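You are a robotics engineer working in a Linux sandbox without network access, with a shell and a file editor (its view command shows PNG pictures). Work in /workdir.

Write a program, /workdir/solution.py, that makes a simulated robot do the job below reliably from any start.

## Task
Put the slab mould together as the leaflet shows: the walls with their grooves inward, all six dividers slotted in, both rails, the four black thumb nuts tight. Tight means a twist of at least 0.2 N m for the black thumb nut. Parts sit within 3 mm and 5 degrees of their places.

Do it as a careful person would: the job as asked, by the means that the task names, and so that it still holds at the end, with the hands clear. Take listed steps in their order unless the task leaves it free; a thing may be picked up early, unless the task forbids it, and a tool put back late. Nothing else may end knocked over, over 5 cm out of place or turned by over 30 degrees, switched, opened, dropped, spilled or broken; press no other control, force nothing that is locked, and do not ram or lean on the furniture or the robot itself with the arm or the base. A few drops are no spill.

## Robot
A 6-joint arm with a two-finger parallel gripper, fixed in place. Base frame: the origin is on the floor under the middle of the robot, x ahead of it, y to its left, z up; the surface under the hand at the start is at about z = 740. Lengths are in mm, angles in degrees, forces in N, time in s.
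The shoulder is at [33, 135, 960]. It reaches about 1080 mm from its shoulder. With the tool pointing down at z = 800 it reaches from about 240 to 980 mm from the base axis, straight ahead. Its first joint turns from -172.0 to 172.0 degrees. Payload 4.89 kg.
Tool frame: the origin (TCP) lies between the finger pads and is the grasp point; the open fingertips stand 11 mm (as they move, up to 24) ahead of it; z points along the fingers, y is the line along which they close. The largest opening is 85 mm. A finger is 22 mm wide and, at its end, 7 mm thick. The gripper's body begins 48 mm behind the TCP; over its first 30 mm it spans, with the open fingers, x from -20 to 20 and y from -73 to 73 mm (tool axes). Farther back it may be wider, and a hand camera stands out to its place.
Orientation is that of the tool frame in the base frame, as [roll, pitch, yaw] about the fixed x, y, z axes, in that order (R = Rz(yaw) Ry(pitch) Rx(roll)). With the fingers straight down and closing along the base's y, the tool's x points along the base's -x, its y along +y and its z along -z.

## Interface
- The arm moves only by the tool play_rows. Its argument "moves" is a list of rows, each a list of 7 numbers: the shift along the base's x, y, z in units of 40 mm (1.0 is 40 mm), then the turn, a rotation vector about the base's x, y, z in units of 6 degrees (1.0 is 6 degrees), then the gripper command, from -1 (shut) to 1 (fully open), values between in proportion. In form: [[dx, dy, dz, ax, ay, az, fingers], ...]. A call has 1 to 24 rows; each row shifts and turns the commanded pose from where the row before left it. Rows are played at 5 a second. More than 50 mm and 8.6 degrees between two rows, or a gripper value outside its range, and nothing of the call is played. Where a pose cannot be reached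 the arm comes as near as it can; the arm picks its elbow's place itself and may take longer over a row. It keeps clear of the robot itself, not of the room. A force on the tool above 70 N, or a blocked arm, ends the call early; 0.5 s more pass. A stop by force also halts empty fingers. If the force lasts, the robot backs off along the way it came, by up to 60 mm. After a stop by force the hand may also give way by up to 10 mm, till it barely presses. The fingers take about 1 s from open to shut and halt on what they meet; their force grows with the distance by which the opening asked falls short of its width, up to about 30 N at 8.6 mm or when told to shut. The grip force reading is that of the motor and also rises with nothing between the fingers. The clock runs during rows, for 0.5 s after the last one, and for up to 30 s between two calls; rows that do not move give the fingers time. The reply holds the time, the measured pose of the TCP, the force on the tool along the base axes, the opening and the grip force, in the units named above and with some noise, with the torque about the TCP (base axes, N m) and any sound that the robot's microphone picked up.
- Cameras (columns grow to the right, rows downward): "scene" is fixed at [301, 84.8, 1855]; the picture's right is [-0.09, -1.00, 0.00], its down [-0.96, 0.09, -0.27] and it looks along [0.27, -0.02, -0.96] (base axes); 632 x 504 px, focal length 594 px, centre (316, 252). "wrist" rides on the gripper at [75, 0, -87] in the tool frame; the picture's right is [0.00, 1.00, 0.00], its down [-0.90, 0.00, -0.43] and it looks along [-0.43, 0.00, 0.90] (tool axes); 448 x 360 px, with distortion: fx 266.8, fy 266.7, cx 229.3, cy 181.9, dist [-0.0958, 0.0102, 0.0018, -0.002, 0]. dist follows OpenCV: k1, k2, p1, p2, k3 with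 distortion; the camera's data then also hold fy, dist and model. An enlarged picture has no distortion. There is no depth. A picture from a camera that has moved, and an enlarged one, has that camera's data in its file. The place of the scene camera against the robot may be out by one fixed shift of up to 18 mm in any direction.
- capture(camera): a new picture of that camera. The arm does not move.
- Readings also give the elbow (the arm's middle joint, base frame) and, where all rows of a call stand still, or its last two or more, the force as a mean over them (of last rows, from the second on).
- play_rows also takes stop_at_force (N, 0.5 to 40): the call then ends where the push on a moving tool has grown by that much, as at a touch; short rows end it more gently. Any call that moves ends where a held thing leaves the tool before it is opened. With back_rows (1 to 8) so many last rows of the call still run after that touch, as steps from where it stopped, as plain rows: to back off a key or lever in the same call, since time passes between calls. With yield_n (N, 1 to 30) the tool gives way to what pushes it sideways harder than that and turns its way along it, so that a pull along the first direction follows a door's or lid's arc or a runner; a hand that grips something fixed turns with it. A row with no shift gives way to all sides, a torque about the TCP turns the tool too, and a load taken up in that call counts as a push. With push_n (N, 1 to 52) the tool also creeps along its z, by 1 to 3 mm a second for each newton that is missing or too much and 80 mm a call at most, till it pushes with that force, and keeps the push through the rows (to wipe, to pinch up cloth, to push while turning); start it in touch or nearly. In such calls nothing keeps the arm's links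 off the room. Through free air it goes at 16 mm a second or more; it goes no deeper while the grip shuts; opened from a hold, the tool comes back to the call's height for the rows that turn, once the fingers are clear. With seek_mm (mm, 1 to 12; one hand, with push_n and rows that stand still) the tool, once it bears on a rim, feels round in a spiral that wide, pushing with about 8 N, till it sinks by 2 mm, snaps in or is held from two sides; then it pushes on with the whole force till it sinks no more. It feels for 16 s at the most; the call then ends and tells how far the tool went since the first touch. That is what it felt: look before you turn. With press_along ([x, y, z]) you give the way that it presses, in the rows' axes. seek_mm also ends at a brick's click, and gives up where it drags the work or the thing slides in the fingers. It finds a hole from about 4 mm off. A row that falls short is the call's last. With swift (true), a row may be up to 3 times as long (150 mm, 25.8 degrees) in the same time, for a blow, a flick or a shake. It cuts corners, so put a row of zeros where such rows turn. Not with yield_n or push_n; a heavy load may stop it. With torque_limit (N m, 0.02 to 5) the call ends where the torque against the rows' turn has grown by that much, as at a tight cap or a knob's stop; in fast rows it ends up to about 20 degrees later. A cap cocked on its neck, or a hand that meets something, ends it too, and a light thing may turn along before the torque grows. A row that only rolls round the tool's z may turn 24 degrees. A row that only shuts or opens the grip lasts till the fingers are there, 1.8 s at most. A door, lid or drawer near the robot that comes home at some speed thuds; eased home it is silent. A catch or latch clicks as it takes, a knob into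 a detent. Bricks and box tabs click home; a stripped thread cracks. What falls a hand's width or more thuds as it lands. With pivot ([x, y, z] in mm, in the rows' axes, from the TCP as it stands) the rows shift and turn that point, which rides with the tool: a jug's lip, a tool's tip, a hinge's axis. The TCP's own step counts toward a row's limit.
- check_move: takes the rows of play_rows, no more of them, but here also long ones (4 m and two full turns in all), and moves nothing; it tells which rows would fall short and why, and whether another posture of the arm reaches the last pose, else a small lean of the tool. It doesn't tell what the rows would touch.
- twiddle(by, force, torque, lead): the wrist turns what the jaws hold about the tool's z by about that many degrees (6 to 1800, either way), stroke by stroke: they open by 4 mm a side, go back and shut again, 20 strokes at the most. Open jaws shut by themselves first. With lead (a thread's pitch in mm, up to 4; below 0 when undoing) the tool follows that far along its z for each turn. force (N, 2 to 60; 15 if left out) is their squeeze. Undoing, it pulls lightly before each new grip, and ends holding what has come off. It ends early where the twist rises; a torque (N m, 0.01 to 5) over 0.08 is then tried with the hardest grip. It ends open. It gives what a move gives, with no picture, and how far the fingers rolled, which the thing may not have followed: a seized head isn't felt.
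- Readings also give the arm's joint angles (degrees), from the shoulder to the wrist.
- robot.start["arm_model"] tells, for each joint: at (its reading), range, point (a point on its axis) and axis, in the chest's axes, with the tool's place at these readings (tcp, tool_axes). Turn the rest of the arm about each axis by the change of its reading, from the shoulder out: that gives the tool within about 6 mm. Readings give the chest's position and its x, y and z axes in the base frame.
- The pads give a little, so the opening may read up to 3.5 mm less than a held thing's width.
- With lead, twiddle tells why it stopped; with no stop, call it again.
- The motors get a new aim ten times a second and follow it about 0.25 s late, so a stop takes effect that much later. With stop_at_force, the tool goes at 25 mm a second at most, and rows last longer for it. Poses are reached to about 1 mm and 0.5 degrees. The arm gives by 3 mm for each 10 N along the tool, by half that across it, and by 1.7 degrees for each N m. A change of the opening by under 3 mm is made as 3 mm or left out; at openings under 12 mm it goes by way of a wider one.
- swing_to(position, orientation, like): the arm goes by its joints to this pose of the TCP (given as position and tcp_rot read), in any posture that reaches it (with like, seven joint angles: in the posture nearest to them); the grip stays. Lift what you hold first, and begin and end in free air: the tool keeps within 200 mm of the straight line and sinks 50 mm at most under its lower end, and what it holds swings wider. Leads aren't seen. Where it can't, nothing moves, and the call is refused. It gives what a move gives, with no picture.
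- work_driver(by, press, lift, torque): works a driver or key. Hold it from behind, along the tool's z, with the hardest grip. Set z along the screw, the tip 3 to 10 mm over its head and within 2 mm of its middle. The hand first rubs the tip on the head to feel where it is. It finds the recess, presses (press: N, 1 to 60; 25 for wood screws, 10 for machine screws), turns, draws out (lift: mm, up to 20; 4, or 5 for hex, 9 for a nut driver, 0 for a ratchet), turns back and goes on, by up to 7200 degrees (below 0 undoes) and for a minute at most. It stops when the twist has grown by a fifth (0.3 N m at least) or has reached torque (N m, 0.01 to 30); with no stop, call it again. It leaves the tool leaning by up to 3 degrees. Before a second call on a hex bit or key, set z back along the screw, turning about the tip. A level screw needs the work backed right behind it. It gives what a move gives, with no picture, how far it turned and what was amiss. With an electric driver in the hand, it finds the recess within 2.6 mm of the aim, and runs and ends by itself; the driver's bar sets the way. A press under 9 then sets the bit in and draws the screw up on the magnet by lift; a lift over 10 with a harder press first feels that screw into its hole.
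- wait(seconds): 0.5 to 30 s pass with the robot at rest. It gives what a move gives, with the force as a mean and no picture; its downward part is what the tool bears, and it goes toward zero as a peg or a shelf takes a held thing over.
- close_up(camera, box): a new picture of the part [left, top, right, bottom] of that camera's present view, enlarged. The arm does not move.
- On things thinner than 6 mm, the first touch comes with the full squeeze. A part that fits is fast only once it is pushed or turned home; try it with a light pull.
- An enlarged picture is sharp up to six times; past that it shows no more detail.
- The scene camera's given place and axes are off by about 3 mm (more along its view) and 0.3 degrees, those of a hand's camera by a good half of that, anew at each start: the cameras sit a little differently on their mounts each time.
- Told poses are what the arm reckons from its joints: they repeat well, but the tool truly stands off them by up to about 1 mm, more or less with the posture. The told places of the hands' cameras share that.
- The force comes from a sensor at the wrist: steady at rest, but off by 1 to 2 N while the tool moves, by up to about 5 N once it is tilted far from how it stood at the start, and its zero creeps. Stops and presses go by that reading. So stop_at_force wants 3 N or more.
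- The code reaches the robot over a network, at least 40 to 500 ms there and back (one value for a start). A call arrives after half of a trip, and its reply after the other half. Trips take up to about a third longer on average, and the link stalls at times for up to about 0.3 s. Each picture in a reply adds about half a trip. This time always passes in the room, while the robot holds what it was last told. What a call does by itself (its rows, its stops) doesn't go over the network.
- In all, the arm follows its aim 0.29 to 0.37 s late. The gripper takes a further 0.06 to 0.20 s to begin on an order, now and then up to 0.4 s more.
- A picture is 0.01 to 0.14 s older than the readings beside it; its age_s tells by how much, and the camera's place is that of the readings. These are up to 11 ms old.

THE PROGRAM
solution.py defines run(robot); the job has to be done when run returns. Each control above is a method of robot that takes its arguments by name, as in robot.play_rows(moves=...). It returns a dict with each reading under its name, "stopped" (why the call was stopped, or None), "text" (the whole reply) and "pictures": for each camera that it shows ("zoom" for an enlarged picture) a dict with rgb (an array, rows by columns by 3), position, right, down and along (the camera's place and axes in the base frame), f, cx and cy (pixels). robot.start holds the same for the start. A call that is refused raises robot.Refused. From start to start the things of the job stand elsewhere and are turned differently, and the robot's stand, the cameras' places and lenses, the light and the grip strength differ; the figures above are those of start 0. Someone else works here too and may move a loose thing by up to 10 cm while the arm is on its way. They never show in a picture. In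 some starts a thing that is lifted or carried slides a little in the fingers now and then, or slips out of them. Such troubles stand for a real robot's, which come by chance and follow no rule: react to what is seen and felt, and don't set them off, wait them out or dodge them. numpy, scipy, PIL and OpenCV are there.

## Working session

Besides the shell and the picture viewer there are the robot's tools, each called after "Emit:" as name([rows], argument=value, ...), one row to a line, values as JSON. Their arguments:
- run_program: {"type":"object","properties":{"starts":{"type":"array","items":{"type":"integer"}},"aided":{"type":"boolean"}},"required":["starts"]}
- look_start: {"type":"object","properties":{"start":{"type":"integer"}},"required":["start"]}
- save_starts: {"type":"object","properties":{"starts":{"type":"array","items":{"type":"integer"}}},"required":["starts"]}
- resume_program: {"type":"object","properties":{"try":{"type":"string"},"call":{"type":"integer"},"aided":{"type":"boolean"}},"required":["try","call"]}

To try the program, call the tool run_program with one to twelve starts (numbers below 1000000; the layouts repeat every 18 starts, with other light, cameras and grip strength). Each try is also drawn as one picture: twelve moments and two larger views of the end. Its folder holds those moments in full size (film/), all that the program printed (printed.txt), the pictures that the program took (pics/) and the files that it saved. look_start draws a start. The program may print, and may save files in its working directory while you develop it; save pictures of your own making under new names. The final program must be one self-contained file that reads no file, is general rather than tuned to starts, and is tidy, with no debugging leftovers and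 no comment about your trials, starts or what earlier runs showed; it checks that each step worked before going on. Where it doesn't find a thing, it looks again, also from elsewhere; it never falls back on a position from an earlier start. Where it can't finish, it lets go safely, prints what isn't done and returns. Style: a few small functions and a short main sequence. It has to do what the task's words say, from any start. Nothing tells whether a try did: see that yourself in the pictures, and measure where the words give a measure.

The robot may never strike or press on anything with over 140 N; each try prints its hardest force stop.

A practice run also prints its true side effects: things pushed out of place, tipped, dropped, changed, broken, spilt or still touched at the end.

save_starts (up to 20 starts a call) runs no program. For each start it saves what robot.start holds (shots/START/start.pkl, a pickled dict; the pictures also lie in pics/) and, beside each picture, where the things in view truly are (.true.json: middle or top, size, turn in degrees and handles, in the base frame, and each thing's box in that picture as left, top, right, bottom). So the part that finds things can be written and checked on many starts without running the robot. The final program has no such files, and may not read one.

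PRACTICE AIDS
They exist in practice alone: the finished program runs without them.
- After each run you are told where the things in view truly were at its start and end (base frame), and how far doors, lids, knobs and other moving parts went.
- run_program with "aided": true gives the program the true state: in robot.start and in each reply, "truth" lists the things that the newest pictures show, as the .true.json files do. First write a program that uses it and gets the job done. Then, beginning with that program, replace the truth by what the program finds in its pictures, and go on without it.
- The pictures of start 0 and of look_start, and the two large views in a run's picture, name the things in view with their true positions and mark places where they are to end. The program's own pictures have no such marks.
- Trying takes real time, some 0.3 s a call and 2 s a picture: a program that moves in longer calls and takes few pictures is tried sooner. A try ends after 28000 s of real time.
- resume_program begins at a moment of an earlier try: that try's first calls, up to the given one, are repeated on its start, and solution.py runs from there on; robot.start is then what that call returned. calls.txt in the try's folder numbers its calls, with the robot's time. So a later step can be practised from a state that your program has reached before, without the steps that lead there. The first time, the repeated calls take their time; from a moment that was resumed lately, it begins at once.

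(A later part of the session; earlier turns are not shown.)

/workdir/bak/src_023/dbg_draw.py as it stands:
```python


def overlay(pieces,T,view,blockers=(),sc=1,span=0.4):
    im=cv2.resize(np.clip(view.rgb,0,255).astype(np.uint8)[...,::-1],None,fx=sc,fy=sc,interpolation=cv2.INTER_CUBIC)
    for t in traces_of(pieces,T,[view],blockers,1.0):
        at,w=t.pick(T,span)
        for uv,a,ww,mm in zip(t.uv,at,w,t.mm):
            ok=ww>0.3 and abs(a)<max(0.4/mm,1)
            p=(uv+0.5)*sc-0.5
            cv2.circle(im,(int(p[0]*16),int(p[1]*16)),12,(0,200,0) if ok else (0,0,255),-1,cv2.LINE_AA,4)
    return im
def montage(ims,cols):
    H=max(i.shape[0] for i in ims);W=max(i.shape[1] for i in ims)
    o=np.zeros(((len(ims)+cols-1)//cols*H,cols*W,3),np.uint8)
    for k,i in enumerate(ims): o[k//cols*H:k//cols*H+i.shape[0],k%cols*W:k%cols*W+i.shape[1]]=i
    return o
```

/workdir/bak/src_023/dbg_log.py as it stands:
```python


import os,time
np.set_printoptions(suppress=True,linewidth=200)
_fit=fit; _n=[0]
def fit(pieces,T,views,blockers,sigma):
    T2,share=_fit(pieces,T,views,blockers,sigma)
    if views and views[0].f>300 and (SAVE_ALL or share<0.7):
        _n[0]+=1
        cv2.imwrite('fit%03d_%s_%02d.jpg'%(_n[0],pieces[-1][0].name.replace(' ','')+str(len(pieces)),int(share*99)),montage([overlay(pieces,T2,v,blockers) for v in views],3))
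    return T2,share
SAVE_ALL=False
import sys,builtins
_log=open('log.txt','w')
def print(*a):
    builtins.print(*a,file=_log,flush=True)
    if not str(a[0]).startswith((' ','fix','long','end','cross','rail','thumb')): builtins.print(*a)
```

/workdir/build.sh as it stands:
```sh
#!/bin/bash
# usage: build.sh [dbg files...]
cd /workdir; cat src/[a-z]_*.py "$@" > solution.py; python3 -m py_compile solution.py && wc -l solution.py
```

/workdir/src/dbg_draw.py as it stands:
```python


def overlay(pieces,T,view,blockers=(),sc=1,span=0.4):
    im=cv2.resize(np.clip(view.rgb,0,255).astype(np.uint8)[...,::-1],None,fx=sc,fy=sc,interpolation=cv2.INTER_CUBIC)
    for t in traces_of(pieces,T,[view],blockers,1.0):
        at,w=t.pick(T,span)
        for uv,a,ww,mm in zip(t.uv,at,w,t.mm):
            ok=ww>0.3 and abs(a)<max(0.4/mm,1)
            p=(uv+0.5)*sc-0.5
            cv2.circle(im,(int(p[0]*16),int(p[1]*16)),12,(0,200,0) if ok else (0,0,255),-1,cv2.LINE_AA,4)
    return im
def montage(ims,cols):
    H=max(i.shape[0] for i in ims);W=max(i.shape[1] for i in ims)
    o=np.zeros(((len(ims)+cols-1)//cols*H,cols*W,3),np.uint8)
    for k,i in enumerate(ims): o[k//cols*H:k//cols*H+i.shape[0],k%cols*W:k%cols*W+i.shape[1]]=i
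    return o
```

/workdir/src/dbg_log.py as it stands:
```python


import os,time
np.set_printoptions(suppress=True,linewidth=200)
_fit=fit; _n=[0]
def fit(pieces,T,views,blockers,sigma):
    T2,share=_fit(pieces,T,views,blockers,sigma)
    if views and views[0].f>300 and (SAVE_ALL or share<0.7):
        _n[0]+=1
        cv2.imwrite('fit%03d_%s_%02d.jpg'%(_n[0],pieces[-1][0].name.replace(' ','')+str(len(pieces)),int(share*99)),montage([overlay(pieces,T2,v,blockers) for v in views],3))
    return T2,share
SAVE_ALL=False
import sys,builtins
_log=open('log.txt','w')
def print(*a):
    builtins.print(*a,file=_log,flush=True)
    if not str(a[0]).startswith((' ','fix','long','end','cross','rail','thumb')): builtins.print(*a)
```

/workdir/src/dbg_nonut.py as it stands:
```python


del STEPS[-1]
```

Emit:
run_program(starts=[54,56,57,59,62,64,70,71], aided=true)

```text
start 54: the program crashed; ended at 1074 s after 585 calls; force stops 0; side effects: none; picture: runs/023_start54/film.png
truly, at the start (base frame, mm): slab mould base middle [625.0, 46.0, 784.0], turned 91.0 degrees; long wall middle [472.0, 322.0, 762.0], turned -90.0 degrees; end wall middle [741.0, -272.0, 762.0], turned -69.0 degrees; long divider middle [615.0, -293.0, 769.0], turned -103.0 degrees; clamp rail middle [710.0, 315.0, 756.0], turned -75.0 degrees; long wall middle [586.0, 364.0, 762.0], turned 83.0 degrees; end wall middle [911.0, -232.0, 762.0], turned -50.0 degrees; long divider middle [648.0, -301.0, 769.0], turned -103.0 degrees; clamp rail middle [763.0, 329.0, 756.0], turned -75.0 degrees; cross divider middle [482.0, -263.0, 769.0], turned -103.0 degrees; cross divider middle [515.0, -271.0, 769.0], turned -103.0 degrees; cross divider middle [548.0, -278.0, 769.0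], turned -103.0 degrees; cross divider middle [581.0, -286.0, 769.0], turned -103.0 degrees; black thumb nut middle [849.0, 460.0, 748.0], turned -30.0 degrees; black thumb nut middle [813.0, 533.0, 748.0], turned 155.0 degrees; black thumb nut middle [845.0, 287.0, 748.0], turned 120.0 degrees
truly, at the end (base frame, mm): slab mould base middle [625.0, 46.0, 784.0], turned 91.0 degrees; long wall middle [534.0, 44.0, 782.0], turned 91.0 degrees; end wall middle [624.0, 161.0, 804.0], turned 1.0 degrees; long divider middle [615.0, -291.0, 769.0], turned -103.0 degrees; clamp rail middle [710.0, 315.0, 756.0], turned -75.0 degrees; long wall middle [715.0, 48.0, 782.0], turned -89.0 degrees; end wall middle [626.0, -70.0, 782.0], turned -179.0 degrees; long divider middle [648.0, -301.0, 769.0], turned -103.0 degrees; clamp rail middle [763.0, 329.0, 756.0], turned -75.0 degrees; cross divider middle [482.0, -263.0, 769.0], turned -103.0 degrees; cross divider middle [515.0, -271.0, 769.0], turned -103.0 degrees; cross divider middle [548.0, -278.0, 769.0], turned -103.0 degrees; cross divider middle [581.0, -286.0, 769.0], turned -103.0 degrees; black thumb nut middle [849.0, 460.0, 748.0], turned -30.0 degrees; black thumb nut middle [813.0, 533.0, 748.0], turned 155.0 degrees; black thumb nut middle [845.0, 287.0, 748.0], turned 120.0 degrees
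Looking again: the arm was stopped on its way: stopped in row 5: the held thing left the tool; the commanded pose is now the measured one
Looking again: the long divider does not show in the fingers
Looking again: the long divider does not show in the fingers
Looking again: the long divider does not show in the fingers
Traceback (most recent call last):
  File "solution.py", line 999, in insist
    return self.fit_part(shape, seat, mate, slide) if len(self.placed) == count else self.inspect()
           ~~~~~~~~~~~~~^^^^^^^^^^^^^^^^^^^^^^^^^^
  File "solution.py", line 987, in fit_part
    tool = self.aim(seat, slide)
  File "solution.py", line 938, in aim
    self.sight_held()
    ~~~~~~~~~~~~~~~^^
  File "solution.py", line 879, in sight_held
    raise Trouble('the %s does not show in the fingers' % shape.name)
<run_path>.Trouble: the long divider does not show in the fingers

During handling of the above exception, another exception occurred:

Traceback (most recent call last):
  File "solution.py", line 1015, in run
    job.insist(shape, seat, mate, slide)
    ~~~~~~~~~~^^^^^^^^^^^^^^^^^^^^^^^^^^
  File "solution.py", line 1005, in insist
    self.survey()
    ~~~~~~~~~~~^^
  File "solution.py", line 795, in survey
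    raise Trouble('the base does not show')
<run_path>.Trouble: the base does not show

start 56: the program crashed; ended at 899 s after 592 calls; force stops 0; side effects: none; picture: runs/023_start56/film.png
truly, at the start (base frame, mm): slab mould base middle [439.0, -231.0, 784.0], turned -98.0 degrees; long wall middle [537.0, 133.0, 762.0], turned 85.0 degrees; end wall middle [834.0, -536.0, 762.0], turned 53.0 degrees; long divider middle [706.0, -603.0, 769.0], turned -97.0 degrees; clamp rail middle [668.0, 73.0, 756.0], turned -78.0 degrees; long wall middle [601.0, 96.0, 762.0], turned 89.0 degrees; end wall middle [679.0, -387.0, 762.0], turned -25.0 degrees; long divider middle [740.0, -607.0, 769.0], turned -97.0 degrees; clamp rail middle [721.0, 85.0, 756.0], turned -78.0 degrees; cross divider middle [571.0, -588.0, 769.0], turned -97.0 degrees; cross divider middle [605.0, -591.0, 769.0], turned -97.0 degrees; cross divider middle [638.0, -595.0, 769.0], turned -97.0 degrees; cross divider middle [672.0, -599.0, 769.0], turned -97.0 degrees; black thumb nut middle [944.0, 39.0, 748.0], turned 35.0 degrees; black thumb nut middle [652.0, -130.0, 748.0], turned 99.0 degrees; black thumb nut middle [752.0, -309.0, 748.0], turned -80.0 degrees
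truly, at the end (base frame, mm): slab mould base middle [439.0, -231.0, 784.0], turned -98.0 degrees; long wall middle [530.0, -244.0, 782.0], turned -98.0 degrees; end wall middle [424.0, -347.0, 782.0], turned 172.0 degrees; long divider middle [414.0, -230.0, 782.0], turned -98.0 degrees; clamp rail middle [668.0, 73.0, 756.0], turned -78.0 degrees; long wall middle [349.0, -219.0, 782.0], turned 82.0 degrees; end wall middle [456.0, -116.0, 782.0], turned -8.0 degrees; long divider middle [467.0, -236.0, 782.0], turned -98.0 degrees; clamp rail middle [721.0, 85.0, 756.0], turned -78.0 degrees; cross divider middle [443.0, -211.0, 782.0], turned -7.0 degrees; cross divider middle [437.0, -255.0, 782.0], turned -7.0 degrees; cross divider middle [450.0, -168.0, 782.0], turned -7.0 degrees; cross divider middle [798.0, -429.0, 742.0], turned 86.0 degrees; black thumb nut middle [944.0, 39.0, 748.0], turned 35.0 degrees; black thumb nut middle [652.0, -130.0, 748.0], turned 99.0 degrees; black thumb nut middle [752.0, -309.0, 748.0], turned -80.0 degrees
Looking again: the cross divider does not go in
Traceback (most recent call last):
  File "solution.py", line 999, in insist
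    return self.fit_part(shape, seat, mate, slide) if len(self.placed) == count else self.inspect()
           ~~~~~~~~~~~~~^^^^^^^^^^^^^^^^^^^^^^^^^^
  File "solution.py", line 992, in fit_part
    raise Trouble('the %s does not go in' % shape.name)
<run_path>.Trouble: the cross divider does not go in

During handling of the above exception, another exception occurred:

Traceback (most recent call last):
  File "solution.py", line 1015, in run
    job.insist(shape, seat, mate, slide)
    ~~~~~~~~~~^^^^^^^^^^^^^^^^^^^^^^^^^^
  File "solution.py", line 1005, in insist
    self.survey()
    ~~~~~~~~~~~^^
  File "solution.py", line 789, in survey
    views = self.sweep()
  File "solution.py", line 721, in sweep
    return [view for x, y, turn in stops for view in self.view_from_above(apply(self.board, (x, y, 0)), turn)]
                                                     ~~~~~~~~~~~~~~~~~~~~^^^^^^^^^^^^^^^^^^^^^^^^^^^^^^^^^^^^
  File "solution.py", line 712, in view_from_above
    self.travel(T)
    ~~~~~~~~~~~^^^
  File "solution.py", line 687, in travel
    raise Trouble('the arm was stopped on its way: %s' % arm.state['stopped'])
<run_path>.Trouble: the arm was stopped on its way: stopped in row 9: the held thing left the tool; the commanded pose is now the measured one

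start 57: the program ran to its end; ended at 898 s after 689 calls; force stops 0; side effects: none; picture: runs/023_start57/film.png
truly, at the start (base frame, mm): slab mould base middle [480.0, -217.0, 784.0], turned 144.0 degrees; long wall middle [702.0, -23.0, 762.0], turned -170.0 degrees; end wall middle [668.0, -431.0, 762.0], turned -144.0 degrees; long divider middle [394.0, -534.0, 769.0], turned -134.0 degrees; clamp rail middle [933.0, -83.0, 756.0], turned -138.0 degrees; long wall middle [882.0, -39.0, 762.0], turned 44.0 degrees; end wall middle [607.0, -757.0, 762.0], turned 114.0 degrees; long divider middle [418.0, -557.0, 769.0], turned -134.0 degrees; clamp rail middle [969.0, -123.0, 756.0], turned -138.0 degrees; cross divider middle [296.0, -440.0, 769.0], turned -134.0 degrees; cross divider middle [320.0, -463.0, 769.0], turned -134.0 degrees; cross divider middle [345.0, -487.0, 769.0], turned -134.0 degrees; cross divider middle [369.0, -510.0, 769.0], turned -134.0 degrees; black thumb nut middle [877.0, -271.0, 748.0], turned -180.0 degrees; black thumb nut middle [810.0, -232.0, 748.0], turned -137.0 degrees; black thumb nut middle [954.0, -229.0, 748.0], turned 88.0 degrees
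truly, at the end (base frame, mm): slab mould base middle [481.0, -217.0, 784.0], turned 144.0 degrees; long wall middle [535.0, -143.0, 782.0], turned -36.0 degrees; end wall middle [576.0, -285.0, 782.0], turned -126.0 degrees; long divider middle [499.0, -195.0, 782.0], turned -36.0 degrees; clamp rail middle [573.0, -286.0, 809.0], turned 54.0 degrees; long wall middle [428.0, -291.0, 782.0], turned 144.0 degrees; end wall middle [387.0, -148.0, 782.0], turned 54.0 degrees; long divider middle [467.0, -238.0, 782.0], turned -36.0 degrees; clamp rail middle [386.0, -149.0, 809.0], turned 54.0 degrees; cross divider middle [500.0, -229.0, 782.0], turned -126.0 degrees; cross divider middle [464.0, -204.0, 782.0], turned -126.0 degrees; cross divider middle [536.0, -255.0, 782.0], turned -126.0 degrees; cross divider middle [429.0, -178.0, 782.0], turned -126.0 degrees; black thumb nut middle [877.0, -271.0, 748.0], turned -180.0 degrees; black thumb nut middle [810.0, -232.0, 748.0], turned -137.0 degrees; black thumb nut middle [954.0, -229.0, 748.0], turned 88.0 degrees

start 59: the program ran to its end; ended at 681 s after 567 calls; force stops 0; side effects: none; picture: runs/023_start59/film.png
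truly, at the start (base frame, mm): slab mould base middle [649.0, -155.0, 784.0], turned -174.0 degrees; long wall middle [403.0, 28.0, 762.0], turned -109.0 degrees; end wall middle [769.0, -421.0, 762.0], turned -92.0 degrees; long divider middle [649.0, -460.0, 769.0], turned -105.0 degrees; clamp rail middle [683.0, 141.0, 756.0], turned -85.0 degrees; long wall middle [606.0, 171.0, 762.0], turned 89.0 degrees; end wall middle [892.0, -501.0, 762.0], turned -14.0 degrees; long divider middle [682.0, -469.0, 769.0], turned -105.0 degrees; clamp rail middle [737.0, 146.0, 756.0], turned -85.0 degrees; cross divider middle [518.0, -425.0, 769.0], turned -105.0 degrees; cross divider middle [550.0, -433.0, 769.0], turned -105.0 degrees; cross divider middle [583.0, -442.0, 769.0], turned -105.0 degrees; cross divider middle [616.0, -451.0, 769.0], turned -105.0 degrees; black thumb nut middle [752.0, 373.0, 748.0], turned -121.0 degrees; black thumb nut middle [835.0, 131.0, 748.0], turned -172.0 degrees; black thumb nut middle [505.0, 21.0, 748.0], turned 146.0 degrees
truly, at the end (base frame, mm): slab mould base middle [649.0, -155.0, 784.0], turned -174.0 degrees; long wall middle [640.0, -64.0, 782.0], turned 6.0 degrees; end wall middle [766.0, -143.0, 782.0], turned -84.0 degrees; long divider middle [647.0, -127.0, 782.0], turned 6.0 degrees; clamp rail middle [764.0, -143.0, 809.0], turned -84.0 degrees; long wall middle [659.0, -245.0, 782.0], turned -174.0 degrees; end wall middle [534.0, -165.0, 782.0], turned 95.0 degrees; long divider middle [652.0, -181.0, 782.0], turned 6.0 degrees; clamp rail middle [533.0, -167.0, 809.0], turned -84.0 degrees; cross divider middle [584.0, -161.0, 782.0], turned -84.0 degrees; cross divider middle [628.0, -156.0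, 782.0], turned -85.0 degrees; cross divider middle [672.0, -152.0, 782.0], turned -85.0 degrees; cross divider middle [716.0, -148.0, 782.0], turned -84.0 degrees; black thumb nut middle [752.0, 373.0, 748.0], turned -121.0 degrees; black thumb nut middle [835.0, 131.0, 748.0], turned -172.0 degrees; black thumb nut middle [505.0, 21.0, 748.0], turned 146.0 degrees

start 62: the program ran to its end; ended at 1006 s after 633 calls; force stops 0; side effects: none; picture: runs/023_start62/film.png
truly, at the start (base frame, mm): slab mould base middle [417.0, -188.0, 784.0], turned -6.0 degrees; long wall middle [357.0, 265.0, 762.0], turned 142.0 degrees; end wall middle [342.0, -477.0, 762.0], turned 136.0 degrees; long divider middle [639.0, -441.0, 769.0], turned -94.0 degrees; clamp rail middle [645.0, 121.0, 756.0], turned -89.0 degrees; long wall middle [507.0, 111.0, 762.0], turned 94.0 degrees; end wall middle [882.0, -374.0, 762.0], turned -3.0 degrees; long divider middle [673.0, -443.0, 769.0], turned -94.0 degrees; clamp rail middle [699.0, 122.0, 756.0], turned -89.0 degrees; cross divider middle [503.0, -432.0, 769.0], turned -94.0 degrees; cross divider middle [537.0, -434.0, 769.0], turned -94.0 degrees; cross divider middle [571.0, -436.0, 769.0], turned -94.0 degrees; cross divider middle [605.0, -439.0, 769.0], turned -94.0 degrees; black thumb nut middle [871.0, 209.0, 748.0], turned 171.0 degrees; black thumb nut middle [758.0, 169.0, 748.0], turned -71.0 degrees; black thumb nut middle [431.0, 54.0, 748.0], turned -177.0 degrees
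truly, at the end (base frame, mm): slab mould base middle [418.0, -189.0, 784.0], turned -6.0 degrees; long wall middle [427.0, -99.0, 782.0], turned -6.0 degrees; end wall middle [303.0, -177.0, 782.0], turned 84.0 degrees; long divider middle [417.0, -216.0, 782.0], turned -6.0 degrees; clamp rail middle [303.0, -178.0, 809.0], turned -96.0 degrees; long wall middle [409.0, -280.0, 782.0], turned 174.0 degrees; end wall middle [534.0, -202.0, 782.0], turned -96.0 degrees; long divider middle [423.0, -163.0, 782.0], turned -6.0 degrees; clamp rail middle [533.0, -201.0, 809.0], turned -96.0 degrees; cross divider middle [398.0, -188.0, 782.0], turned -96.0 degrees; cross divider middle [442.0, -192.0, 782.0], turned -97.0 degrees; cross divider middle [354.0, -183.0, 782.0], turned -97.0 degrees; cross divider middle [486.0, -197.0, 782.0], turned -96.0 degrees; black thumb nut middle [693.0, 426.0, 748.0], turned -128.0 degrees; black thumb nut middle [871.0, 209.0, 748.0], turned 171.0 degrees; black thumb nut middle [758.0, 169.0, 748.0], turned -71.0 degrees

start 64: the program crashed; ended at 693 s after 478 calls; force stops 0; side effects: none; picture: runs/023_start64/film.png
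truly, at the start (base frame, mm): slab mould base middle [620.0, -68.0, 784.0], turned -81.0 degrees; long wall middle [549.0, 307.0, 762.0], turned -95.0 degrees; end wall middle [704.0, -342.0, 762.0], turned -71.0 degrees; long divider middle [536.0, -367.0, 769.0], turned -96.0 degrees; clamp rail middle [627.0, 267.0, 756.0], turned -96.0 degrees; long wall middle [379.0, 107.0, 762.0], turned 89.0 degrees; end wall middle [861.0, -341.0, 762.0], turned -159.0 degrees; long divider middle [570.0, -370.0, 769.0], turned -96.0 degrees; clamp rail middle [680.0, 262.0, 756.0], turned -96.0 degrees; cross divider middle [401.0, -353.0, 769.0], turned -96.0 degrees; cross divider middle [435.0, -356.0, 769.0], turned -96.0 degrees; cross divider middle [468.0, -360.0, 769.0], turned -96.0 degrees; cross divider middle [502.0, -363.0, 769.0], turned -96.0 degrees; black thumb nut middle [631.0, 407.0, 748.0], turned 114.0 degrees; black thumb nut middle [833.0, 261.0, 748.0], turned -78.0 degrees; black thumb nut middle [648.0, 463.0, 748.0], turned -95.0 degrees
truly, at the end (base frame, mm): slab mould base middle [622.0, -66.0, 784.0], turned -80.0 degrees; long wall middle [712.0, -49.0, 782.0], turned -80.0 degrees; end wall middle [601.0, 49.0, 782.0], turned 10.0 degrees; long divider middle [648.0, -60.0, 782.0], turned -79.0 degrees; clamp rail middle [627.0, 267.0, 756.0], turned -96.0 degrees; long wall middle [532.0, -81.0, 782.0], turned 100.0 degrees; end wall middle [643.0, -179.0, 782.0], turned -170.0 degrees; long divider middle [682.0, -4.0, 807.0], turned 54.0 degrees; clamp rail middle [680.0, 262.0, 756.0], turned -96.0 degrees; cross divider middle [400.0, -353.0, 769.0], turned -96.0 degrees; cross divider middle [434.0, -356.0, 769.0], turned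 -96.0 degrees; cross divider middle [468.0, -360.0, 769.0], turned -96.0 degrees; cross divider middle [437.0, 125.0, 742.0], turned -82.0 degrees; black thumb nut middle [631.0, 407.0, 748.0], turned 114.0 degrees; black thumb nut middle [833.0, 261.0, 748.0], turned -78.0 degrees; black thumb nut middle [648.0, 463.0, 748.0], turned -95.0 degrees
Looking again: the mould is not where it was
Traceback (most recent call last):
  File "solution.py", line 999, in insist
    return self.fit_part(shape, seat, mate, slide) if len(self.placed) == count else self.inspect()
           ~~~~~~~~~~~~~^^^^^^^^^^^^^^^^^^^^^^^^^^
  File "solution.py", line 987, in fit_part
    tool = self.aim(seat, slide)
  File "solution.py", line 940, in aim
    self.sight_mould(arm.fingers() + [(self.held.boxes, arm.pose @ self.grip)], WALLS + (LONG_DIVIDER, RAIL))
    ~~~~~~~~~~~~~~~~^^^^^^^^^^^^^^^^^^^^^^^^^^^^^^^^^^^^^^^^^^^^^^^^^^^^^^^^^^^^^^^^^^^^^^^^^^^^^^^^^^^^^^^^^
  File "solution.py", line 806, in sight_mould
    raise Trouble('the mould is not where it was')
<run_path>.Trouble: the mould is not where it was

During handling of the above exception, another exception occurred:

Traceback (most recent call last):
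  File "solution.py", line 1015, in run
    job.insist(shape, seat, mate, slide)
    ~~~~~~~~~~^^^^^^^^^^^^^^^^^^^^^^^^^^
  File "solution.py", line 1005, in insist
    self.survey()
    ~~~~~~~~~~~^^
  File "solution.py", line 789, in survey
    views = self.sweep()
  File "solution.py", line 721, in sweep
    return [view for x, y, turn in stops for view in self.view_from_above(apply(self.board, (x, y, 0)), turn)]
                                                     ~~~~~~~~~~~~~~~~~~~~^^^^^^^^^^^^^^^^^^^^^^^^^^^^^^^^^^^^
  File "solution.py", line 712, in view_from_above
    self.travel(T)
    ~~~~~~~~~~~^^^
  File "solution.py", line 687, in travel
    raise Trouble('the arm was stopped on its way: %s' % arm.state['stopped'])
<run_path>.Trouble: the arm was stopped on its way: stopped in row 10: the held thing left the tool; the commanded pose is now the measured one

start 70: the program crashed; ended at 828 s after 496 calls; force stops 0; side effects: none; picture: runs/023_start70/film.png
truly, at the start (base frame, mm): slab mould base middle [616.0, -276.0, 784.0], turned -166.0 degrees; long wall middle [512.0, -34.0, 762.0], turned -172.0 degrees; end wall middle [831.0, -488.0, 762.0], turned 86.0 degrees; long divider middle [734.0, -552.0, 769.0], turned -91.0 degrees; clamp rail middle [701.0, 69.0, 756.0], turned -91.0 degrees; long wall middle [964.0, 125.0, 762.0], turned 95.0 degrees; end wall middle [892.0, -552.0, 762.0], turned -90.0 degrees; long divider middle [768.0, -552.0, 769.0], turned -91.0 degrees; clamp rail middle [755.0, 69.0, 756.0], turned -91.0 degrees; cross divider middle [598.0, -550.0, 769.0], turned -91.0 degrees; cross divider middle [632.0, -550.0, 769.0], turned -91.0 degrees; cross divider middle [666.0, -551.0, 769.0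], turned -91.0 degrees; cross divider middle [700.0, -551.0, 769.0], turned -91.0 degrees; black thumb nut middle [610.0, 185.0, 748.0], turned -94.0 degrees; black thumb nut middle [754.0, -87.0, 748.0], turned 129.0 degrees; black thumb nut middle [823.0, -146.0, 748.0], turned 2.0 degrees
truly, at the end (base frame, mm): slab mould base middle [616.0, -276.0, 784.0], turned -166.0 degrees; long wall middle [592.0, -188.0, 782.0], turned 14.0 degrees; end wall middle [728.0, -247.0, 782.0], turned -76.0 degrees; long divider middle [607.0, -250.0, 782.0], turned 15.0 degrees; clamp rail middle [701.0, 69.0, 756.0], turned -91.0 degrees; long wall middle [637.0, -364.0, 782.0], turned -166.0 degrees; end wall middle [502.0, -305.0, 782.0], turned 104.0 degrees; long divider middle [620.0, -303.0, 782.0], turned 14.0 degrees; clamp rail middle [755.0, 69.0, 756.0], turned -91.0 degrees; cross divider middle [598.0, -549.0, 769.0], turned -91.0 degrees; cross divider middle [634.0, -271.0, 782.0], turned -76.0 degrees; cross divider middle [666.0, -551.0, 769.0], turned -91.0 degrees; cross divider middle [700.0, -551.0, 769.0], turned -91.0 degrees; black thumb nut middle [610.0, 185.0, 748.0], turned -94.0 degrees; black thumb nut middle [754.0, -87.0, 748.0], turned 129.0 degrees; black thumb nut middle [823.0, -146.0, 748.0], turned 2.0 degrees
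Looking again: the arm was stopped on its way: stopped in row 6: the held thing left the tool; the commanded pose is now the measured one
Traceback (most recent call last):
  File "solution.py", line 999, in insist
    return self.fit_part(shape, seat, mate, slide) if len(self.placed) == count else self.inspect()
           ~~~~~~~~~~~~~^^^^^^^^^^^^^^^^^^^^^^^^^^
  File "solution.py", line 987, in fit_part
    tool = self.aim(seat, slide)
  File "solution.py", line 937, in aim
    self.travel(above(pose(*(35 * inward - 30 * tool[:3, 0])) @ tool))
    ~~~~~~~~~~~^^^^^^^^^^^^^^^^^^^^^^^^^^^^^^^^^^^^^^^^^^^^^^^^^^^^^^^
  File "solution.py", line 687, in travel
    raise Trouble('the arm was stopped on its way: %s' % arm.state['stopped'])
<run_path>.Trouble: the arm was stopped on its way: stopped in row 6: the held thing left the tool; the commanded pose is now the measured one

During handling of the above exception, another exception occurred:

Traceback (most recent call last):
  File "solution.py", line 1015, in run
    job.insist(shape, seat, mate, slide)
    ~~~~~~~~~~^^^^^^^^^^^^^^^^^^^^^^^^^^
  File "solution.py", line 1005, in insist
    self.survey()
    ~~~~~~~~~~~^^
  File "solution.py", line 795, in survey
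    raise Trouble('the base does not show')
<run_path>.Trouble: the base does not show

start 71: the program crashed; ended at 721 s after 485 calls; force stops 0; side effects: slab cross is still touched; picture: runs/023_start71/film.png
truly, at the start (base frame, mm): slab mould base middle [600.0, -397.0, 784.0], turned -147.0 degrees; long wall middle [519.0, -171.0, 762.0], turned 56.0 degrees; end wall middle [455.0, -661.0, 762.0], turned -136.0 degrees; long divider middle [366.0, -601.0, 769.0], turned -139.0 degrees; clamp rail middle [842.0, -170.0, 756.0], turned -136.0 degrees; long wall middle [1070.0, -255.0, 762.0], turned 128.0 degrees; end wall middle [505.0, -723.0, 762.0], turned -126.0 degrees; long divider middle [389.0, -627.0, 769.0], turned -139.0 degrees; clamp rail middle [879.0, -209.0, 756.0], turned -136.0 degrees; cross divider middle [277.0, -498.0, 769.0], turned -139.0 degrees; cross divider middle [300.0, -524.0, 769.0], turned -139.0 degrees; cross divider middle [322.0, -549.0, 769.0], turned -139.0 degrees; cross divider middle [344.0, -575.0, 769.0], turned -139.0 degrees; black thumb nut middle [764.0, -117.0, 748.0], turned 163.0 degrees; black thumb nut middle [797.0, -75.0, 748.0], turned 0.0 degrees; black thumb nut middle [669.0, -123.0, 748.0], turned -38.0 degrees
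truly, at the end (base frame, mm): slab mould base middle [600.0, -397.0, 784.0], turned -147.0 degrees; long wall middle [551.0, -320.0, 782.0], turned 33.0 degrees; end wall middle [700.0, -337.0, 805.0], turned -57.0 degrees; long divider middle [586.0, -374.0, 807.0], turned 33.0 degrees; clamp rail middle [842.0, -170.0, 756.0], turned -136.0 degrees; long wall middle [650.0, -474.0, 782.0], turned -147.0 degrees; end wall middle [503.0, -460.0, 783.0], turned 123.0 degrees; long divider middle [614.0, -418.0, 814.0], turned 34.0 degrees; clamp rail middle [879.0, -209.0, 756.0], turned -136.0 degrees; cross divider middle [277.0, -498.0, 769.0], turned -139.0 degrees; cross divider middle [300.0, -524.0, 769.0], turned -139.0 degrees; cross divider middle [322.0, -549.0, 769.0], turned -139.0 degrees; cross divider middle [750.0, 56.0, 971.0], turned -134.0 degrees; black thumb nut middle [764.0, -117.0, 748.0], turned 163.0 degrees; black thumb nut middle [797.0, -75.0, 748.0], turned 0.0 degrees; black thumb nut middle [669.0, -123.0, 748.0], turned -38.0 degrees
Looking again: the mould is not where it was
Traceback (most recent call last):
  File "solution.py", line 999, in insist
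    return self.fit_part(shape, seat, mate, slide) if len(self.placed) == count else self.inspect()
           ~~~~~~~~~~~~~^^^^^^^^^^^^^^^^^^^^^^^^^^
  File "solution.py", line 987, in fit_part
    tool = self.aim(seat, slide)
  File "solution.py", line 940, in aim
    self.sight_mould(arm.fingers() + [(self.held.boxes, arm.pose @ self.grip)], WALLS + (LONG_DIVIDER, RAIL))
    ~~~~~~~~~~~~~~~~^^^^^^^^^^^^^^^^^^^^^^^^^^^^^^^^^^^^^^^^^^^^^^^^^^^^^^^^^^^^^^^^^^^^^^^^^^^^^^^^^^^^^^^^^
  File "solution.py", line 806, in sight_mould
    raise Trouble('the mould is not where it was')
<run_path>.Trouble: the mould is not where it was

During handling of the above exception, another exception occurred:

Traceback (most recent call last):
  File "solution.py", line 1015, in run
    job.insist(shape, seat, mate, slide)
    ~~~~~~~~~~^^^^^^^^^^^^^^^^^^^^^^^^^^
  File "solution.py", line 1005, in insist
    self.survey()
    ~~~~~~~~~~~^^
  File "solution.py", line 795, in survey
    raise Trouble('the base does not show')
<run_path>.Trouble: the base does not show
```

```bash
cd /workdir
mkdir -p bak && cp -r src bak/src_023; cat > tmp/lg.py <<'EOF'
import sys,re
# condensed log
for f in sys.argv[1:]:
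    print('==',f); out=''
    for l in open(f+'/log.txt'):
        l=l.rstrip()
        nums=[float(x) for x in re.findall(r'-?\d+\.?\d*(?:e-?\d+)?',l)]
        if l.startswith('  held'):
            fr=nums[7:13]
            out+=' H(%g,%g,%g|%.2f/%.2f@%d)'%(round(fr[0],1),round(fr[2],1),round(fr[4],1),nums[6],nums[13],nums[-1]) if max(abs(fr[0]),abs(fr[2]),abs(fr[4])*1.5)>2 or nums[6]<.7 else ' h'
        elif l.startswith('  grip'):
            g=' g(%s)'%','.join(l.split()[2:])
            if not out.endswith(g): out+=g
        elif l.startswith('  loose'): out+=' L%s'%l[l.rindex('['):l.rindex(']')+1].replace(' ','')
        elif l.startswith('  closed'): out+=' w%.1f'%nums[0]
        elif l.startswith('  mould'): out+=' m' if nums[6]>.8 and max(map(abs,nums[:2]))<1.2 else ' M(%g,%g,%.2f)'%(nums[0],nums[1],nums[6])
        elif l.startswith('  settle'): out+=' s%d'%nums[-1]
        elif l.startswith('  lower'): out+='' if 'True' in l and nums[5]>3 else ' z%g%s'%(round(nums[5],1),'' if 'True' in l else '!')
        elif l.startswith('  seen'): out+=' S(%.2f dz%g p%g)'%(nums[4],nums[7],nums[9]) if nums[4]<.75 or abs(nums[7])>1.5 else ''
        elif l.startswith('  '): out+=' <'+l.strip()+'>'
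        elif l.startswith('fix'): out+=' fix%g'%max(nums[12:])
        else: out+='\n'+l[:110]
    print(out)
EOF
python3 tmp/lg.py runs/023_start{54,56,64,70,71}
```

```text
== runs/023_start54
 fix0.29
long wall 0 106.2 g(34,0,0,8.0,True) L[0.76,1.0] g(34,0,0,8.0,True) w23.9 h m s8 h z-0.5 m
long wall 1 200.4 g(34,0,0,8.0,True) L[0.98,0.75] g(34,0,0,8.0,True) w23.9 h m s8 h z0.4 m
end wall 0 271.8 g(0,0,0,8.0,True) L[0.85,0.88] g(0,0,0,8.0,True) w16.1 H(0.5,-5.2,-5.7|0.89/0.95@303) m s3 h z16.9! m S(0.07 dz0.1 p0.4)
end wall 1 333.8 g(0,0,0,8.0,True) L[0.88,0.96] g(0,0,0,8.0,True) w16.1 h M(0.35,-0.03,0.74) s8 h z0.5! m S(0.83 dz2.7 p-0.2)
long divider 0 408.0 g(24,0,0,7.9,True) L[0.91] g(24,0,0,7.9,True) w3.9
Looking again: the arm was stopped on its way: stopped in row 5: the held thing left the tool; the commanded p H(-0.5,-5,0|0.00/0.00@513)
Looking again: the long divider does not show in the fingers H(-0,-5,-0|0.00/0.00@729)
Looking again: the long divider does not show in the fingers H(-0,-5,0|0.00/0.00@880)
Looking again: the long divider does not show in the fingers
== runs/023_start56
 fix0.47
long wall 0 102.8 g(34,0,0,6.6,True) L[0.99,0.76] g(34,0,0,6.7,True) w23.9 h m s5 h z0.8! m
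long wall 1 190.3 g(34,0,0,8.0,True) L[1.0,0.74] g(34,0,0,8.0,True) w23.9 h m s0 h z0.3 m
end wall 0 243.8 g(0,0,0,8.0,True) L[0.88,0.96] g(0,0,0,8.0,True) w16.0 h m s4 h z0.7! m S(0.65 dz5.3 p0.1)
end wall 1 298.8 g(0,0,-12,5.0,True) L[0.98,0.86] g(0,0,-12,4.6,True) w16.0 H(0,-2.8,1.2|0.90/0.94@324) m s8 h z1 m
long divider 0 366.9 g(24,0,0,7.5,True) L[0.92] g(24,0,0,7.4,True) w4.1 H(0.2,-5.2,3.9|0.93/0.93@389) M(0.21,0.06,0.66) s8 h z11.9! m
long divider 1 432.7 g(24,0,0,8.0,True) L[0.92] g(24,0,0,8.0,True) w4.1 H(0.6,-3.1,1.8|0.92/0.92@456) M(0.02,0.13,0.69) s2 h z-0.5! m
cross divider 0 486.3 g(0,0,0,8.0,True) L[1.0] g(0,0,0,8.0,True) w4.1 h m s2 h z0.6 m
cross divider 1 537.7 g(0,0,0,8.0,True) L[1.0] g(0,0,0,8.0,True) w4.1 H(-0,-1.4,1.6|1.00/1.00@560) m s2 h z-0.4 m
cross divider 2 589.3 g(0,0,0,8.0,True) L[0.98] g(0,0,0,8.0,True) w4.1 H(-0.2,-1.4,2.2|1.00/1.00@612) m s6 h z0.1 m
cross divider 3 650.7 g(0,0,0,8.0,True) L[0.98] g(0,0,0,8.0,True) w4.1 h m s2 H(0.1,-0.6,1.9|1.00/1.00@687) s3 h z28.8! H(-2.1,-3.5,-5.6|0.98/1.00@707) m s3 h z31.9! h m s1 h z30.7!
Looking again: the cross divider does not go in
== runs/023_start64
 fix0.29
long wall 0 96.8 g(34,0,0,8.0,True) L[0.99,0.75] g(34,0,0,8.0,True) w24.2 h m s8 h z0.2 m
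long wall 1 187.2 g(34,0,0,8.0,True) L[0.74,0.99] g(34,0,0,8.0,True) w24.2 H(1.7,-3.4,3.2|0.64/0.99@208) m s8 h z0.2 m
end wall 0 249.4 g(0,0,0,8.0,True) L[0.86,0.94] g(0,0,0,8.0,True) w16.0 h m s8 h z0.8 m S(0.62 dz1.4 p0)
end wall 1 309.0 g(20,0,-8,6.0,True) L[0.9,0.92] g(20,0,-8,6.0,True) w16.0 h m s2 h z1.6! m
long divider 0 359.3 g(24,0,0,7.8,True) L[0.91] g(24,0,0,7.7,True) w3.9 H(-0,2.1,-2|0.92/0.93@380) M(-0.1,-0.27,0.75) s3 H(0.2,-8.1,6.9|0.89/0.95@394) s2 H(0.1,-4.3,3.4|0.95/0.97@403) s8 h z8.9! m S(0.19 dz0.1 p-1.8)
long divider 1 438.5 g(24,0,0,7.9,True) L[0.91] g(24,0,0,7.4,True) w3.9 H(0,4.7,-2.9|0.92/0.93@459) M(0.09,-0.03,0.72) s6 h z3.5! m S(0.67 dz-1.1 p-0)
cross divider 0 495.8 g(0,0,0,7.9,True) L[1.0] g(0,0,0,7.5,True) w3.9 H(-0.7,-6.1,-4.3|1.00/1.00@517) M(-2.82,2.3,0.40)
Looking again: the mould is not where it was
== runs/023_start70
 fix0.22
long wall 0 108.8 g(34,0,0,8.0,True) L[0.76,0.98] g(34,0,0,8.0,True) w24.0 h m s8 h z0.1 m
long wall 1 205.1 g(34,0,-4,7.0,True) L[0.99,0.79] g(34,0,-4,7.0,True) w24.0 H(1.6,-4.7,4.2|0.52/1.00@233) m s5 h z0.4 m
end wall 0 272.6 g(0,6,0,7.8,True) L[0.93,0.92] g(0,6,0,7.8,True) w15.9 h M(-0.09,0.12,0.66) s2 h z1.3 m
end wall 1 334.3 g(20,18,-12,4.7,False) L[0.8,0.92] g(20,18,-12,4.7,False) w15.9 h g(0,0,0,8.0,True) L[0.94,0.88] g(0,0,0,8.0,True) w15.9 h m s3 h z0.6 m S(0.85 dz3.6 p-0.2)
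long divider 0 427.5 g(24,0,0,8.0,True) L[0.89] g(24,0,0,8.0,True) w4.0 h M(0.16,0.06,0.67) s0 h z0.3! m S(0.88 dz-1.9 p-1)
long divider 1 477.4 g(24,0,0,8.0,True) L[0.93] g(24,0,0,8.0,True) w4.0 H(-0.3,3.3,-2.6|0.90/0.93@500) M(-0.16,-0.22,0.76) s7 H(0.5,3.4,-0.8|0.94/0.93@526) s5 h z4.3! m S(0.88 dz-2.1 p-0.5)
cross divider 0 560.2 g(0,0,0,8.0,True) L[1.0] g(0,0,0,7.9,True) w4.0 h m s3 h z0.1 m
cross divider 1 613.9 g(0,0,0,8.0,True) L[1.0] g(0,0,0,8.0,True) w4.0
Looking again: the arm was stopped on its way: stopped in row 6: the held thing left the tool; the commanded p
== runs/023_start71
 fix0.57
long wall 0 97.5 g(34,0,0,8.0,True) L[0.97,0.79] g(34,0,0,8.0,True) w24.0 h m s2 h z0.8 m
long wall 1 174.4 g(54,36,0,6.0,False) L[0.97,0.88] g(54,36,0,6.0,False) w24.0 h g(34,0,0,8.0,True) L[1.0,0.74] g(34,0,0,8.0,True) w24.0 h m s4 h z0.3 m
end wall 0 259.7 g(0,0,0,8.0,True) L[0.84,0.93] g(0,0,0,8.0,True) w16.1 H(0.5,-5.9,-6.7|0.92/0.92@280) m s4 h z16.9! m S(0.08 dz-0.1 p-0.3)
end wall 1 310.6 g(0,0,0,8.0,True) L[0.84,0.89] g(0,0,0,8.0,True) w16.1 h m s5 h z0.3 m S(0.88 dz1.6 p-0.3)
long divider 0 375.2 g(24,0,0,7.7,True) L[0.92] g(24,0,0,7.1,True) w4.0 H(-0.2,4.4,-3.1|0.96/0.99@399) M(-0.86,-0.37,0.79) s8 H(-1.4,-7.1,-1.4|0.77/0.94@423) s3 h z18.5! m S(0.10 dz2.9 p-3.1)
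long divider 1 448.1 g(24,0,0,8.0,True) L[0.94] g(24,0,0,8.0,True) w4.0 H(0.1,-4.3,2.9|0.97/0.95@472) M(-1.12,0.33,0.55) s4 H(-0.2,-6.7,0.2|0.93/0.92@489) s4 h z19! M(1.27,0.02,1.00) S(0.04 dz-0.6 p0.8)
cross divider 0 515.7 g(0,0,0,7.9,True) L[0.99] g(0,0,0,8.0,True) w4.0 H(0.1,0.7,-1.7|1.00/1.00@536) M(-0.89,0.04,0.41)
Looking again: the mould is not where it was
```

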